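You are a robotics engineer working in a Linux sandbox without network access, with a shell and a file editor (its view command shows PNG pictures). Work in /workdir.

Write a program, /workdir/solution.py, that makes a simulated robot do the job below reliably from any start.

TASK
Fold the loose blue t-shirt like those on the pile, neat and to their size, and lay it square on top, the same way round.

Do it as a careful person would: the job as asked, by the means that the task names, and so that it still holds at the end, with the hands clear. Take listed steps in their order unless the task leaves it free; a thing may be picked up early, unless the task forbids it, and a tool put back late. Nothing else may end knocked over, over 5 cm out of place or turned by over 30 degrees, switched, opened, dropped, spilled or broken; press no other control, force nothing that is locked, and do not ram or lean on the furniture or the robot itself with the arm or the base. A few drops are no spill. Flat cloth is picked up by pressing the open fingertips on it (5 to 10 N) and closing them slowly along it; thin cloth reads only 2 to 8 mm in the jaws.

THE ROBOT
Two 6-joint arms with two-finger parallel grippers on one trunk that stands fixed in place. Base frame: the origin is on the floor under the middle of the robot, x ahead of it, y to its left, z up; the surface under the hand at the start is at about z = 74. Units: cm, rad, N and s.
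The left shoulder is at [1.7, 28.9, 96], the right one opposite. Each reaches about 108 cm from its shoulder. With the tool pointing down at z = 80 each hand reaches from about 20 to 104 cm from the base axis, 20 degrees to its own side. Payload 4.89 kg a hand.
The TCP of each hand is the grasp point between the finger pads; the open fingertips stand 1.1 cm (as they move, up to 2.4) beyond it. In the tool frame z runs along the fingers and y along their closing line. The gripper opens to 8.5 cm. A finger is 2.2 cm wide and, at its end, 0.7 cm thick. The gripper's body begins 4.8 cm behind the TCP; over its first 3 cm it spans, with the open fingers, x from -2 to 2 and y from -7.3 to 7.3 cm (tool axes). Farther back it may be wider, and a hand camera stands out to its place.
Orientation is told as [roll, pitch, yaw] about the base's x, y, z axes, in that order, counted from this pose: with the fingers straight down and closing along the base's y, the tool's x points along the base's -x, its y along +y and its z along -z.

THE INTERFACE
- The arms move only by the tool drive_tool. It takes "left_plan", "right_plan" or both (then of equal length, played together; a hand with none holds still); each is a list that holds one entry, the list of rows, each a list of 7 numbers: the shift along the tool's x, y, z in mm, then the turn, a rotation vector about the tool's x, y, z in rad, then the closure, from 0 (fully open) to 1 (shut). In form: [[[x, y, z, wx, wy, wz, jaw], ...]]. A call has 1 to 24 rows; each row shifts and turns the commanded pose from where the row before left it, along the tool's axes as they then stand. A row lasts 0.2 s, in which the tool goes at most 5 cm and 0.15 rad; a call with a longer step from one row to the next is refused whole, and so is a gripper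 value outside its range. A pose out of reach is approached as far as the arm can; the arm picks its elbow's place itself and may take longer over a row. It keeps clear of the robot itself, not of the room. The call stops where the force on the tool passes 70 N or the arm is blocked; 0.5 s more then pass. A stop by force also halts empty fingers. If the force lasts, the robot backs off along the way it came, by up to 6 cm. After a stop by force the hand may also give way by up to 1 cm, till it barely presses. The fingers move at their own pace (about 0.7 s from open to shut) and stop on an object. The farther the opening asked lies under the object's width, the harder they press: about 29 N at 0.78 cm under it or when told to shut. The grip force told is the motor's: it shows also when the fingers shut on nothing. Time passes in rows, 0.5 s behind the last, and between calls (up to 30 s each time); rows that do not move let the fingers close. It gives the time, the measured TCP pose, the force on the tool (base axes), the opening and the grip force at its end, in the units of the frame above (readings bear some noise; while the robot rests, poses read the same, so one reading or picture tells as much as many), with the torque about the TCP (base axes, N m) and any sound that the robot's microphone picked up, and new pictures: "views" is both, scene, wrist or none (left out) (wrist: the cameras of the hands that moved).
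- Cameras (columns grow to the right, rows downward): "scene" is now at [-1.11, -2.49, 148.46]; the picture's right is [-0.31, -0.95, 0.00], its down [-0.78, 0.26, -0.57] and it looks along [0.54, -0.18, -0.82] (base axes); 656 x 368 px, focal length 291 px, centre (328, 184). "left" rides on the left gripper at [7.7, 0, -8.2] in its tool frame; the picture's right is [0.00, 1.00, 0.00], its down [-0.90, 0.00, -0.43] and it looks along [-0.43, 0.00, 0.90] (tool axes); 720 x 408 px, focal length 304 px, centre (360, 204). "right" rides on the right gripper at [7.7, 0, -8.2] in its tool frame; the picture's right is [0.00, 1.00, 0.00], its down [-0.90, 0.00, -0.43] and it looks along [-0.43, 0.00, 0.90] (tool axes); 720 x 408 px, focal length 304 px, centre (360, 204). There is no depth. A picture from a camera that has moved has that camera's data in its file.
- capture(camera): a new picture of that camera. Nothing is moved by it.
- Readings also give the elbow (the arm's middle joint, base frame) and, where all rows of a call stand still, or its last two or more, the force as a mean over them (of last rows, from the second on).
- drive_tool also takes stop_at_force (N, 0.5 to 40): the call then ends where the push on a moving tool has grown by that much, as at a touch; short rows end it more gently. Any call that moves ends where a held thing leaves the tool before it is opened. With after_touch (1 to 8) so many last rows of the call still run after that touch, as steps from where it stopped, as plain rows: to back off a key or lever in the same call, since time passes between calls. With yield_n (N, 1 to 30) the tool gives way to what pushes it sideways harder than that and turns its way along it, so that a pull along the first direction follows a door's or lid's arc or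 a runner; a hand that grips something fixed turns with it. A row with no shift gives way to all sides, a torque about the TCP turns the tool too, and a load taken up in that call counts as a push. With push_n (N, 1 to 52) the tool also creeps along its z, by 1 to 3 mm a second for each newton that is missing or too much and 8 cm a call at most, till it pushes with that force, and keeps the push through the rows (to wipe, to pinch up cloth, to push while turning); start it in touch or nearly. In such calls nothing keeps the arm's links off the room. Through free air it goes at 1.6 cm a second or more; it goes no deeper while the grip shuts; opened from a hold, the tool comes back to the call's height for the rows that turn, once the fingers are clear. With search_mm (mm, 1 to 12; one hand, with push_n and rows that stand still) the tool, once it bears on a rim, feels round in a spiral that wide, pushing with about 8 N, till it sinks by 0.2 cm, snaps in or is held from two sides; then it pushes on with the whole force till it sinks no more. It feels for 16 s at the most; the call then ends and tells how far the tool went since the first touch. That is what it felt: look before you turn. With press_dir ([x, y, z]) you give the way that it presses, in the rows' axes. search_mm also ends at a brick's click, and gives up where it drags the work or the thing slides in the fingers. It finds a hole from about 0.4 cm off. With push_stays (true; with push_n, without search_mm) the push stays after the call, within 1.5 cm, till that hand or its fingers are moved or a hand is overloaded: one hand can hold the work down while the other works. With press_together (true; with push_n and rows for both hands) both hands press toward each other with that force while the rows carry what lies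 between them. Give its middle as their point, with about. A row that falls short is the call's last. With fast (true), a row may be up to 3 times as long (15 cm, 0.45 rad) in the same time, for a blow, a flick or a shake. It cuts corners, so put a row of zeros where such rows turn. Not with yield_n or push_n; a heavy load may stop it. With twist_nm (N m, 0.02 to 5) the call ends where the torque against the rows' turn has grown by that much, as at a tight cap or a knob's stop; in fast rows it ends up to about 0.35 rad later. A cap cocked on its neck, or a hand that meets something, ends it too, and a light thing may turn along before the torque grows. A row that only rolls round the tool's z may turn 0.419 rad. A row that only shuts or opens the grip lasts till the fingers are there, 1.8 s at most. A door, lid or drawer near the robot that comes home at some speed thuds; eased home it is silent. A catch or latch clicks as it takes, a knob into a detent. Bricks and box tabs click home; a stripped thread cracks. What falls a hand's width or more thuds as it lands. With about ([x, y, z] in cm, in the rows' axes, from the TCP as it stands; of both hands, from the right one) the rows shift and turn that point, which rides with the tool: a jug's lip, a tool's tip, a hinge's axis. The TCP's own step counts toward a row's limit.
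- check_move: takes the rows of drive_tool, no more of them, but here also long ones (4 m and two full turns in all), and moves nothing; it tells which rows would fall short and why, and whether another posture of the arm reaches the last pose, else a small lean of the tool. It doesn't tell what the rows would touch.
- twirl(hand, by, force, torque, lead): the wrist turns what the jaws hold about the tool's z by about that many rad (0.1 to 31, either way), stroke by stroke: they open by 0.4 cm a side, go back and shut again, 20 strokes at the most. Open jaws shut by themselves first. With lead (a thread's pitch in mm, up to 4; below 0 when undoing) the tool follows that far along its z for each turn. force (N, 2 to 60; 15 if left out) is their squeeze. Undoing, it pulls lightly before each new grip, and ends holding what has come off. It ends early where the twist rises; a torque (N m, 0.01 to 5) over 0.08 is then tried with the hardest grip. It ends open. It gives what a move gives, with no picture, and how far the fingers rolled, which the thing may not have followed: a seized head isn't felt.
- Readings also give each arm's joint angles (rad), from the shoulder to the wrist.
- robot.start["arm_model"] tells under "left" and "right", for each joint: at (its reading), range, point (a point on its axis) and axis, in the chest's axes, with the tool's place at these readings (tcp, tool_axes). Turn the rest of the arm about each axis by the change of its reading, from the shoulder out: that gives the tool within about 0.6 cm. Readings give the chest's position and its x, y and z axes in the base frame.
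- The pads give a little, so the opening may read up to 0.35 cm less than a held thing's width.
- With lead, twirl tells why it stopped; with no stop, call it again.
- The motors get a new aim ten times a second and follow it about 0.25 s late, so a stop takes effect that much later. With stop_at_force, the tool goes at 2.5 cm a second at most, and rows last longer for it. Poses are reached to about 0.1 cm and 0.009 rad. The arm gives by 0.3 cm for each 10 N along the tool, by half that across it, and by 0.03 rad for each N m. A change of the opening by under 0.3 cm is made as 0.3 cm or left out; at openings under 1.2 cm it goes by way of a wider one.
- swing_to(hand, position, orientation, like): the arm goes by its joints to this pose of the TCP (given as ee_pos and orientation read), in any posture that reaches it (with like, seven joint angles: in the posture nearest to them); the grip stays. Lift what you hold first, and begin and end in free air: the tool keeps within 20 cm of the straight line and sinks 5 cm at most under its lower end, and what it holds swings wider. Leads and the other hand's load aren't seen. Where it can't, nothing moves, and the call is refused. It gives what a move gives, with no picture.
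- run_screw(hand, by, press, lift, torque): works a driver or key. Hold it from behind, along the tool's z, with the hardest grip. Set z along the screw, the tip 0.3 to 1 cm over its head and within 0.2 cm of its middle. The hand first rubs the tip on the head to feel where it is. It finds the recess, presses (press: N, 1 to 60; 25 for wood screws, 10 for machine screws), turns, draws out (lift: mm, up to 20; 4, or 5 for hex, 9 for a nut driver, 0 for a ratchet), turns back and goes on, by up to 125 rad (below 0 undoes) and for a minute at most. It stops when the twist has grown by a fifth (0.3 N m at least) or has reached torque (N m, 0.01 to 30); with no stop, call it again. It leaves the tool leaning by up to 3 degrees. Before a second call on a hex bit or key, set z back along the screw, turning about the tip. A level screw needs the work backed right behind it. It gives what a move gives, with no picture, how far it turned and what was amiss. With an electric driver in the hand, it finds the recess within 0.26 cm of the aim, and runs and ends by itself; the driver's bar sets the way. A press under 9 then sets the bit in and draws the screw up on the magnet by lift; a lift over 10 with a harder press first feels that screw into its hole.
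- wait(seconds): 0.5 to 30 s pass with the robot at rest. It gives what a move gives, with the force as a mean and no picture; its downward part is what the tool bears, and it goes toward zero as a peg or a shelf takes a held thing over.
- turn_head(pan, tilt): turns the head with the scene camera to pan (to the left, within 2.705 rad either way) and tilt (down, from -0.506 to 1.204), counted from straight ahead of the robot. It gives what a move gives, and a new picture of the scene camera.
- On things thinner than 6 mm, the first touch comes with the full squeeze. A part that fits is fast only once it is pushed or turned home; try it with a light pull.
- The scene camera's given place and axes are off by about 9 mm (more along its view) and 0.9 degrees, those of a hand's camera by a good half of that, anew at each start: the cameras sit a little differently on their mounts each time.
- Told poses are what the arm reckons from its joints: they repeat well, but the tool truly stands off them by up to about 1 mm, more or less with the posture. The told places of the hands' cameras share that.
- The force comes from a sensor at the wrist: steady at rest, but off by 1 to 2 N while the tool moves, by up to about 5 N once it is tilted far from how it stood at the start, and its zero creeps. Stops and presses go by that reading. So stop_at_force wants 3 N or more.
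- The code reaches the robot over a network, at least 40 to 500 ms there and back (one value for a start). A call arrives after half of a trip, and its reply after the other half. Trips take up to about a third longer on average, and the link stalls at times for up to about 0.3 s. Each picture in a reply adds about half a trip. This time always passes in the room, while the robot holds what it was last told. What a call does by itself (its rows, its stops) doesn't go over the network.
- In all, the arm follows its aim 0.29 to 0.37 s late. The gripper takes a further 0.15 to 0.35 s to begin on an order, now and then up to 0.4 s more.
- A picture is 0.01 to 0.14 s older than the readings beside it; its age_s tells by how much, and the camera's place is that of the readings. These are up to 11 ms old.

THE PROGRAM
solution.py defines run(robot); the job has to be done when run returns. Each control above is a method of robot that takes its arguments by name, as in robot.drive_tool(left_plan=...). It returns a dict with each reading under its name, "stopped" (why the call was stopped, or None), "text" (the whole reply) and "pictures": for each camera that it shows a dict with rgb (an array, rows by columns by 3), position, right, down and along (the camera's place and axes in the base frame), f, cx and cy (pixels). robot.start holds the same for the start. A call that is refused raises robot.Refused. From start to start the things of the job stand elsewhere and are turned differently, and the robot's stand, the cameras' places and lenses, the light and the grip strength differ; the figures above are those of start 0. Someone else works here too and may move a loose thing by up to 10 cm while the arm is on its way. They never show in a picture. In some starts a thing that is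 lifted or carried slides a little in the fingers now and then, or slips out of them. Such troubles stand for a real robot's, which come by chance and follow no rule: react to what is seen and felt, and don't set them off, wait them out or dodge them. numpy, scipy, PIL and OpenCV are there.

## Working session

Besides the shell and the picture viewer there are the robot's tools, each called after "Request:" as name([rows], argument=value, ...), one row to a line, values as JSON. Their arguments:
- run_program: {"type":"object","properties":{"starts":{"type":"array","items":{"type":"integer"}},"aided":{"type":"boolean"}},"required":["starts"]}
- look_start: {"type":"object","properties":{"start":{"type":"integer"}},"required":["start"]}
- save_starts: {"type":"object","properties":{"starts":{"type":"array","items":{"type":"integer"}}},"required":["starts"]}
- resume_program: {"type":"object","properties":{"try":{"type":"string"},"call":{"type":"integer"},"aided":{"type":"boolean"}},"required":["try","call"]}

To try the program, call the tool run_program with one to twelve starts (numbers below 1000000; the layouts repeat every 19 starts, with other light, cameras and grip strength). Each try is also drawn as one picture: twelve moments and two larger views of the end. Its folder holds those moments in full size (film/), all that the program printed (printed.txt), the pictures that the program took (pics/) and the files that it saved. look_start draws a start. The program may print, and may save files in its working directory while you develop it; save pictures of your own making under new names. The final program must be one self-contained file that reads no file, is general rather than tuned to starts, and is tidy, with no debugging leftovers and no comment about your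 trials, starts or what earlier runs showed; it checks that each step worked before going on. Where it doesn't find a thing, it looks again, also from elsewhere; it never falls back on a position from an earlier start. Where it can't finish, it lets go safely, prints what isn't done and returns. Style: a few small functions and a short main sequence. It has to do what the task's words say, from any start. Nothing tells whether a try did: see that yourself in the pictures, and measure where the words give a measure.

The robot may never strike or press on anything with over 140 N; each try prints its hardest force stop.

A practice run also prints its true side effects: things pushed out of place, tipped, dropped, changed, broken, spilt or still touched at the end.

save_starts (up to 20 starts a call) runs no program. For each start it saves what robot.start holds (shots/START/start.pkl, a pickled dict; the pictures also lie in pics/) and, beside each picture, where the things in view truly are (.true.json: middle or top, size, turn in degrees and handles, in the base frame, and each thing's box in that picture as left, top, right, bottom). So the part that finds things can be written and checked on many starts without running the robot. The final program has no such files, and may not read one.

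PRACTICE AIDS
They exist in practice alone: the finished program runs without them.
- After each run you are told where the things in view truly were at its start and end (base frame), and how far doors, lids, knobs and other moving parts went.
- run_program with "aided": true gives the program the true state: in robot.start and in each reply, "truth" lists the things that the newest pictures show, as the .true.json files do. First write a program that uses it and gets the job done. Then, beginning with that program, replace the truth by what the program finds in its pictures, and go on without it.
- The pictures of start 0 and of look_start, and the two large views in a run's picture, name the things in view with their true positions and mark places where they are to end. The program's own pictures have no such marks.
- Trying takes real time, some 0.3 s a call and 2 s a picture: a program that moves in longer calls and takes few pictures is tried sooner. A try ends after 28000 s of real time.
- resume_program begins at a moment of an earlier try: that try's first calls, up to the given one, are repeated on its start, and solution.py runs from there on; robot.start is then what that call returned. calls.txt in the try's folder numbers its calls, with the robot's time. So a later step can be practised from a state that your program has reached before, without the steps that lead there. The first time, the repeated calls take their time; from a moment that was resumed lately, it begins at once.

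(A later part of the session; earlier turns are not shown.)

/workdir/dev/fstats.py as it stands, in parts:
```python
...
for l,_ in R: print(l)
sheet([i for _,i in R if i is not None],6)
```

Request:
run_program(starts=[1013,1014,1015,1016,1017,1018,1019,1020,1021,1022,1023,1024], aided=false)

```text
start 1013: the program ran to its end; ended at 118 s after 31 calls; force stops 0; side effects: none; picture: runs/023_start1013/film.png
truly, at the start (base frame, cm): blue t-shirt middle [58.7, 3.5, 74.2], its own corners (two of the hem, then the upper outer ends) [[30.2, 17.5, 74.2], [35.9, -18.5, 74.3], [75.5, -21.6, 74.3], [66.9, 32.6, 74.3]], the middle of its top edge [80.8, 7.0, 74.2], 100% lying open; folded blue t-shirt middle [44.1, -47.2, 77.1], turned -99.0 degrees; folded blue t-shirt middle [45.1, -47.7, 75.0], turned -102.0 degrees; puncture caddy middle [44.0, 48.5, 75.5], turned -90.0 degrees
truly, at the end (base frame, cm): blue t-shirt middle [43.1, -47.2, 79.4], its own corners (two of the hem, then the upper outer ends) [[55.7, -44.2, 78.8], [54.6, -54.5, 79.1], [47.7, -46.8, 78.6], [46.5, -52.5, 79.4]], the middle of its top edge [55.1, -48.5, 78.9], 26% lying open; folded blue t-shirt middle [44.1, -47.2, 77.1], turned -99.0 degrees; folded blue t-shirt middle [45.1, -47.7, 75.0], turned -102.0 degrees
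Done: the shirt lies folded on the pile, its edges within 1.0 cm of the pile's.

start 1014: the program ran to its end; ended at 108 s after 31 calls; force stops 0; side effects: none; picture: runs/023_start1014/film.png
truly, at the start (base frame, cm): blue t-shirt middle [51.7, -5.6, 74.2], its own corners (two of the hem, then the upper outer ends) [[24.5, 10.7, 74.2], [27.2, -25.7, 74.3], [66.4, -32.0, 74.3], [62.3, 22.7, 74.3]], the middle of its top edge [74.0, -4.0, 74.2], 100% lying open; folded blue t-shirt middle [43.2, -47.0, 77.1], turned -94.0 degrees; folded blue t-shirt middle [44.1, -47.0, 75.0], turned -96.0 degrees; puncture caddy middle [44.0, 48.5, 75.5], turned -90.0 degrees
truly, at the end (base frame, cm): blue t-shirt middle [42.4, -46.8, 79.3], its own corners (two of the hem, then the upper outer ends) [[55.1, -41.9, 79.2], [54.2, -55.1, 79.3], [48.1, -43.8, 79.3], [46.6, -50.6, 78.6]], the middle of its top edge [54.3, -47.3, 78.8], 28% lying open; folded blue t-shirt middle [43.2, -47.0, 77.1], turned -94.0 degrees; folded blue t-shirt middle [44.1, -47.0, 75.0], turned -96.0 degrees
Done: the shirt lies folded on the pile, its edges within 0.8 cm of the pile's.

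start 1015: the program ran to its end; ended at 108 s after 31 calls; force stops 0; side effects: none; picture: runs/023_start1015/film.png
truly, at the start (base frame, cm): blue t-shirt middle [55.8, 1.4, 74.2], its own corners (two of the hem, then the upper outer ends) [[28.3, 17.2, 74.2], [31.6, -19.1, 74.3], [70.9, -24.8, 74.3], [65.9, 29.9, 74.3]], the middle of its top edge [78.1, 3.4, 74.2], 100% lying open; folded blue t-shirt middle [52.6, -43.3, 77.1], turned -116.0 degrees; folded blue t-shirt middle [53.6, -42.9, 75.0], turned -119.0 degrees; puncture caddy middle [44.0, 53.5, 75.5], turned -90.0 degrees; caddy leaflet middle [78.9, 65.0, 87.3], turned -90.0 degrees
truly, at the end (base frame, cm): blue t-shirt middle [52.2, -42.5, 79.3], its own corners (two of the hem, then the upper outer ends) [[64.9, -42.1, 79.1], [58.9, -56.6, 79.1], [57.4, -43.7, 78.6], [54.8, -46.6, 79.1]], the middle of its top edge [62.9, -47.5, 78.7], 29% lying open; folded blue t-shirt middle [52.6, -43.3, 77.1], turned -116.0 degrees; folded blue t-shirt middle [53.6, -42.9, 75.0], turned -119.0 degrees
Done: the shirt lies folded on the pile, its edges within 1.2 cm of the pile's.

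start 1016: the program ran to its end; ended at 103 s after 31 calls; force stops 0; side effects: none; picture: runs/023_start1016/film.png
truly, at the start (base frame, cm): blue t-shirt middle [68.9, 6.6, 74.2], its own corners (two of the hem, then the upper outer ends) [[42.0, 23.5, 74.2], [44.0, -13.0, 74.3], [83.0, -20.1, 74.3], [80.1, 34.7, 74.3]], the middle of its top edge [91.3, 7.9, 74.2], 100% lying open; folded blue t-shirt middle [52.8, -40.9, 77.1], turned -100.0 degrees; folded blue t-shirt middle [53.8, -41.3, 75.0], turned -102.0 degrees; puncture caddy middle [54.0, 53.5, 75.5], turned -90.0 degrees
truly, at the end (base frame, cm): blue t-shirt middle [51.9, -40.5, 79.4], its own corners (two of the hem, then the upper outer ends) [[64.0, -37.3, 78.9], [63.0, -49.1, 79.3], [57.3, -40.3, 78.6], [55.3, -45.4, 79.4]], the middle of its top edge [63.9, -41.9, 78.6], 28% lying open; folded blue t-shirt middle [52.8, -40.9, 77.1], turned -100.0 degrees; folded blue t-shirt middle [53.8, -41.3, 75.0], turned -102.0 degrees
Done: the shirt lies folded on the pile, its edges within 0.8 cm of the pile's.

start 1017: the program ran to its end; ended at 111 s after 31 calls; force stops 0; side effects: none; picture: runs/023_start1017/film.png
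truly, at the start (base frame, cm): blue t-shirt middle [59.6, 0.0, 74.2], its own corners (two of the hem, then the upper outer ends) [[30.9, 13.6, 74.2], [37.1, -22.4, 74.3], [76.7, -25.0, 74.3], [67.5, 29.1, 74.3]], the middle of its top edge [81.7, 3.7, 74.2], 100% lying open; folded blue t-shirt middle [41.2, -40.5, 77.1], turned -90.0 degrees; folded blue t-shirt middle [42.1, -40.2, 75.0], turned -93.0 degrees
truly, at the end (base frame, cm): blue t-shirt middle [40.3, -40.5, 79.3], its own corners (two of the hem, then the upper outer ends) [[52.0, -35.0, 79.0], [52.6, -47.1, 79.1], [44.7, -40.1, 78.6], [44.7, -44.6, 79.3]], the middle of its top edge [52.3, -40.1, 78.9], 28% lying open; folded blue t-shirt middle [41.2, -40.5, 77.1], turned -90.0 degrees; folded blue t-shirt middle [42.1, -40.2, 75.0], turned -93.0 degrees
Done: the shirt lies folded on the pile, its edges within 0.6 cm of the pile's.

start 1018: the program ran to its end; ended at 105 s after 31 calls; force stops 0; side effects: none; picture: runs/023_start1018/film.png
truly, at the start (base frame, cm): blue t-shirt middle [57.0, 13.5, 74.2], its own corners (two of the hem, then the upper outer ends) [[28.3, 27.0, 74.2], [34.5, -9.0, 74.3], [74.2, -11.4, 74.3], [64.8, 42.7, 74.3]], the middle of its top edge [79.1, 17.3, 74.2], 100% lying open; puncture caddy middle [49.0, 58.5, 75.5], turned -90.0 degrees; folded blue t-shirt middle [59.4, -35.8, 77.1], turned -110.0 degrees; folded blue t-shirt middle [60.4, -35.6, 75.0], turned -113.0 degrees; caddy leaflet middle [83.9, 70.0, 87.3], turned -90.0 degrees; glue tube middle [60.5, 76.0, 78.0], turned -90.0 degrees; patch tin middle [52.5, 76.0, 76.8], turned -90.0 degrees
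truly, at the end (base frame, cm): blue t-shirt middle [58.7, -35.5, 79.4], its own corners (two of the hem, then the upper outer ends) [[71.3, -35.5, 78.8], [68.0, -45.7, 78.8], [63.4, -36.0, 78.6], [61.4, -40.9, 79.5]], the middle of its top edge [70.2, -39.1, 78.9], 28% lying open; folded blue t-shirt middle [59.4, -35.8, 77.1], turned -110.0 degrees; folded blue t-shirt middle [60.4, -35.6, 75.0], turned -113.0 degrees
Done: the shirt lies folded on the pile, its edges within 0.9 cm of the pile's.

start 1019: the program ran to its end; ended at 119 s after 31 calls; force stops 0; side effects: none; picture: runs/023_start1019/film.png
truly, at the start (base frame, cm): blue t-shirt middle [64.0, -8.1, 74.2], its own corners (two of the hem, then the upper outer ends) [[37.8, 9.8, 74.2], [38.3, -26.7, 74.3], [77.1, -35.3, 74.3], [76.3, 19.5, 74.3]], the middle of its top edge [86.4, -7.8, 74.2], 100% lying open; puncture caddy middle [49.0, 38.5, 75.5], turned -90.0 degrees; caddy leaflet middle [83.9, 50.0, 87.3], turned -90.0 degrees; glue tube middle [60.5, 56.0, 78.0], turned -90.0 degrees; folded blue t-shirt middle [48.3, -60.2, 77.1], turned -76.0 degrees; patch tin middle [52.5, 56.0, 76.8], turned -90.0 degrees; folded blue t-shirt middle [49.4, -58.9, 75.0], turned -78.0 degrees
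truly, at the end (base frame, cm): blue t-shirt middle [47.4, -60.5, 79.4], its own corners (two of the hem, then the upper outer ends) [[57.8, -53.0, 79.0], [61.2, -64.5, 79.6], [52.2, -56.1, 79.4], [52.2, -60.5, 78.8]], the middle of its top edge [59.0, -57.2, 78.8], 28% lying open; folded blue t-shirt middle [48.3, -60.2, 77.1], turned -76.0 degrees; folded blue t-shirt middle [49.4, -58.9, 75.0], turned -78.0 degrees
Done: the shirt lies folded on the pile, its edges within 0.9 cm of the pile's.

start 1020: the program ran to its end; ended at 109 s after 32 calls; force stops 0; side effects: none; picture: runs/023_start1020/film.png
truly, at the start (base frame, cm): blue t-shirt middle [60.4, -1.2, 74.2], its own corners (two of the hem, then the upper outer ends) [[29.7, 7.2, 74.2], [42.1, -27.1, 74.3], [81.6, -22.7, 74.3], [63.0, 28.9, 74.3]], the middle of its top edge [81.4, 6.4, 74.2], 100% lying open; folded blue t-shirt middle [49.0, -50.9, 77.1], turned -107.0 degrees; folded blue t-shirt middle [50.0, -50.8, 75.0], turned -110.0 degrees; puncture caddy middle [44.0, 48.5, 75.5], turned -90.0 degrees
truly, at the end (base frame, cm): blue t-shirt middle [48.3, -50.5, 79.4], its own corners (two of the hem, then the upper outer ends) [[61.2, -50.4, 78.8], [56.5, -62.8, 78.9], [54.6, -47.8, 79.5], [51.9, -53.1, 78.6]], the middle of its top edge [60.0, -53.3, 78.7], 28% lying open; folded blue t-shirt middle [49.0, -50.9, 77.1], turned -107.0 degrees; folded blue t-shirt middle [50.0, -50.8, 75.0], turned -110.0 degrees
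Done: the shirt lies folded on the pile, its edges within 0.5 cm of the pile's.

start 1021: the program ran to its end; ended at 111 s after 31 calls; force stops 0; side effects: none; picture: runs/023_start1021/film.png
truly, at the start (base frame, cm): blue t-shirt middle [66.7, 9.5, 74.2], its own corners (two of the hem, then the upper outer ends) [[41.4, 28.6, 74.2], [40.1, -7.8, 74.3], [78.4, -18.4, 74.3], [80.3, 36.4, 74.3]], the middle of its top edge [89.1, 8.7, 74.2], 100% lying open; puncture caddy middle [54.0, 58.5, 75.5], turned -90.0 degrees; folded blue t-shirt middle [58.3, -40.6, 77.1], turned -85.0 degrees; folded blue t-shirt middle [59.5, -39.8, 75.0], turned -87.0 degrees
truly, at the end (base frame, cm): blue t-shirt middle [57.7, -40.5, 79.3], its own corners (two of the hem, then the upper outer ends) [[68.6, -33.6, 79.0], [70.4, -44.7, 79.0], [63.4, -42.6, 78.7], [62.4, -43.6, 80.0]], the middle of its top edge [69.6, -38.8, 78.9], 28% lying open; folded blue t-shirt middle [58.3, -40.6, 77.1], turned -85.0 degrees; folded blue t-shirt middle [59.5, -39.8, 75.0], turned -87.0 degrees
Done: the shirt lies folded on the pile, its edges within 0.9 cm of the pile's.

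start 1022: the program ran to its end; ended at 106 s after 31 calls; force stops 0; side effects: none; picture: runs/023_start1022/film.png
truly, at the start (base frame, cm): blue t-shirt middle [60.3, 0.5, 74.2], its own corners (two of the hem, then the upper outer ends) [[29.2, 6.8, 74.2], [43.8, -26.6, 74.3], [82.9, -19.7, 74.3], [61.0, 30.7, 74.3]], the middle of its top edge [80.9, 9.4, 74.2], 100% lying open; folded blue t-shirt middle [38.7, -48.5, 77.1], turned -88.0 degrees; folded blue t-shirt middle [39.6, -48.0, 75.0], turned -91.0 degrees; puncture caddy middle [44.0, 48.5, 75.5], turned -90.0 degrees; caddy leaflet middle [78.9, 60.0, 87.3], turned -90.0 degrees
truly, at the end (base frame, cm): blue t-shirt middle [38.0, -48.7, 79.3], its own corners (two of the hem, then the upper outer ends) [[50.0, -44.5, 79.0], [50.5, -54.7, 79.4], [42.6, -47.4, 78.6], [41.6, -53.3, 79.4]], the middle of its top edge [49.8, -48.3, 78.8], 27% lying open; folded blue t-shirt middle [38.7, -48.5, 77.1], turned -88.0 degrees; folded blue t-shirt middle [39.6, -48.0, 75.0], turned -91.0 degrees
Done: the shirt lies folded on the pile, its edges within 0.7 cm of the pile's.

start 1023: the program ran to its end; ended at 115 s after 31 calls; force stops 0; side effects: none; picture: runs/023_start1023/film.png
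truly, at the start (base frame, cm): blue t-shirt middle [58.0, 1.3, 74.2], its own corners (two of the hem, then the upper outer ends) [[27.0, 7.8, 74.2], [41.3, -25.7, 74.3], [80.5, -19.0, 74.2], [58.9, 31.5, 74.3]], the middle of its top edge [78.6, 10.0, 74.2], 100% lying open; folded blue t-shirt middle [40.0, -46.2, 77.1], turned -87.0 degrees; folded blue t-shirt middle [41.0, -45.6, 75.0], turned -90.0 degrees; puncture caddy middle [44.0, 48.5, 75.5], turned -90.0 degrees
truly, at the end (base frame, cm): blue t-shirt middle [39.2, -46.1, 79.3], its own corners (two of the hem, then the upper outer ends) [[50.8, -40.6, 78.9], [52.0, -52.9, 79.1], [44.5, -45.4, 78.6], [43.4, -50.1, 79.2]], the middle of its top edge [51.1, -44.8, 78.8], 27% lying open; folded blue t-shirt middle [40.0, -46.2, 77.1], turned -87.0 degrees; folded blue t-shirt middle [41.0, -45.6, 75.0], turned -90.0 degrees
Done: the shirt lies folded on the pile, its edges within 0.7 cm of the pile's.

start 1024: the program ran to its end; ended at 108 s after 31 calls; force stops 0; side effects: none; picture: runs/023_start1024/film.png
truly, at the start (base frame, cm): blue t-shirt middle [50.6, -1.8, 74.2], its own corners (two of the hem, then the upper outer ends) [[23.1, 14.0, 74.2], [26.4, -22.3, 74.3], [65.7, -28.0, 74.3], [60.7, 26.7, 74.3]], the middle of its top edge [72.9, 0.2, 74.2], 100% lying open; folded blue t-shirt middle [45.3, -53.1, 77.1], turned -78.0 degrees; folded blue t-shirt middle [46.4, -51.9, 75.0], turned -80.0 degrees; puncture caddy middle [44.0, 48.5, 75.5], turned -90.0 degrees
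truly, at the end (base frame, cm): blue t-shirt middle [44.6, -53.4, 79.4], its own corners (two of the hem, then the upper outer ends) [[55.8, -47.8, 79.0], [57.8, -57.6, 78.8], [49.4, -48.3, 79.5], [49.3, -53.1, 79.0]], the middle of its top edge [56.0, -50.6, 79.1], 26% lying open; folded blue t-shirt middle [45.3, -53.1, 77.1], turned -78.0 degrees; folded blue t-shirt middle [46.4, -51.9, 75.0], turned -80.0 degrees
Done: the shirt lies folded on the pile, its edges within 0.9 cm of the pile's.
```

```bash
cd /workdir/dev && sed -i 's/is not None\],6)/is not None],7)/' fstats.py && python fstats.py '02[23]'; md5sum ../solution.py ../runs/023_start1024/solution.py ../runs/022_start1006/solution.py
```

```text
1006/18 u -12.4 12.1 v -10.7 11.8 size 24.5 x 22.5 fold-end width 19.4 worst edge 1.1
1007/0  u -12.0 12.9 v -10.4 11.1 size 24.9 x 21.5 fold-end width 19.0 worst edge 0.7
1008/1  u -12.2 12.4 v -11.3 10.7 size 24.6 x 22.1 fold-end width 19.2 worst edge 0.6
1009/2  u -12.1 12.5 v -11.2 11.0 size 24.6 x 22.2 fold-end width 18.6 worst edge 0.5
1010/3  u -11.8 12.5 v -11.9 11.6 size 24.3 x 23.6 fold-end width 19.7 worst edge 1.2
1011/4  u -11.9 12.4 v -11.1 11.9 size 24.3 x 22.9 fold-end width 18.6 worst edge 1.1
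1012/5  u -11.9 12.5 v -10.5 10.4 size 24.4 x 20.8 fold-end width 19.1 worst edge 0.4
1013/6  u -12.5 12.3 v -11.3 10.7 size 24.8 x 22.0 fold-end width 19.6 worst edge 0.6
1014/7  u -12.4 12.5 v -11.4 11.8 size 24.9 x 23.2 fold-end width 19.9 worst edge 1.0
1015/8  u -12.2 12.2 v -11.6 11.9 size 24.4 x 23.4 fold-end width 20.9 worst edge 1.1
1016/9  u -12.2 12.1 v -10.8 11.4 size 24.3 x 22.2 fold-end width 19.5 worst edge 0.7
1017/10 u -12.3 12.4 v -11.2 11.9 size 24.7 x 23.1 fold-end width 19.9 worst edge 1.1
1018/11 u -12.1 12.4 v -11.2 11.3 size 24.5 x 22.5 fold-end width 19.5 worst edge 0.6
1019/12 u -12.6 12.2 v -11.5 10.8 size 24.8 x 22.3 fold-end width 19.5 worst edge 0.8
1020/13 u -12.1 12.4 v -11.3 10.9 size 24.5 x 22.2 fold-end width 19.9 worst edge 0.5
1021/14 u -12.1 12.7 v -10.5 11.9 size 24.9 x 22.4 fold-end width 19.5 worst edge 1.2
1022/15 u -12.0 12.6 v -11.3 10.5 size 24.6 x 21.8 fold-end width 19.2 worst edge 0.6
1023/16 u -12.3 12.3 v -11.1 11.4 size 24.6 x 22.4 fold-end width 18.9 worst edge 0.6
1024/17 u -12.2 12.2 v -11.3 10.3 size 24.3 x 21.5 fold-end width 18.6 worst edge 0.5
f1a95b1c14c50098a5a6963a62414ccf  ../solution.py
f1a95b1c14c50098a5a6963a62414ccf  ../runs/023_start1024/solution.py
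f1a95b1c14c50098a5a6963a62414ccf  ../runs/022_start1006/solution.py
```

View /workdir/my/a.png

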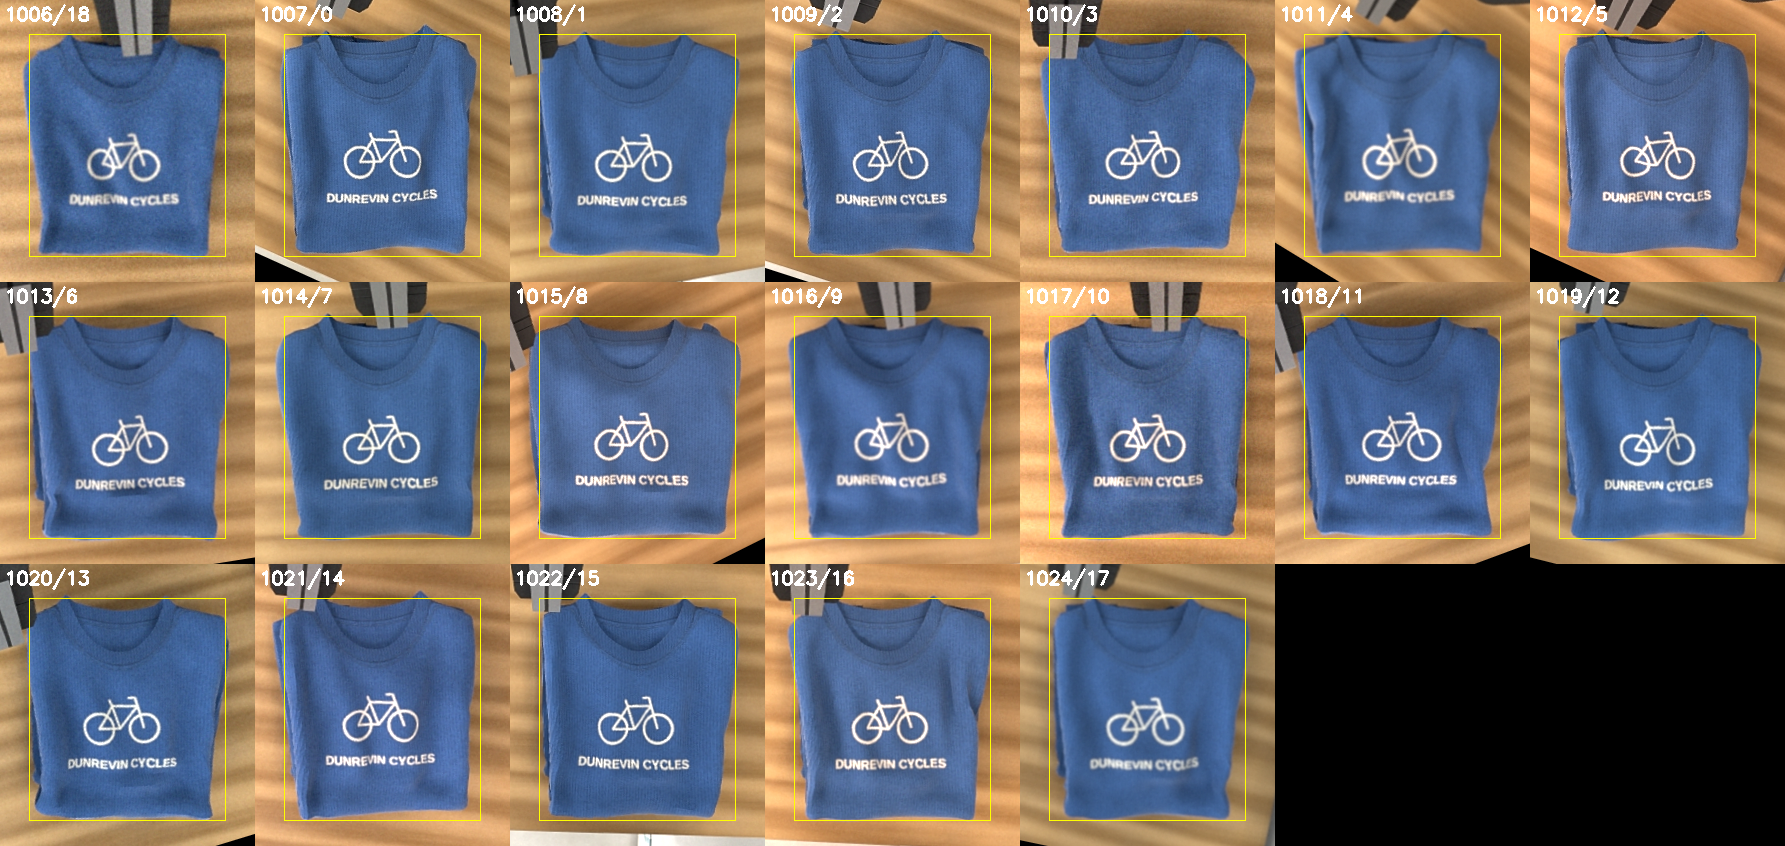

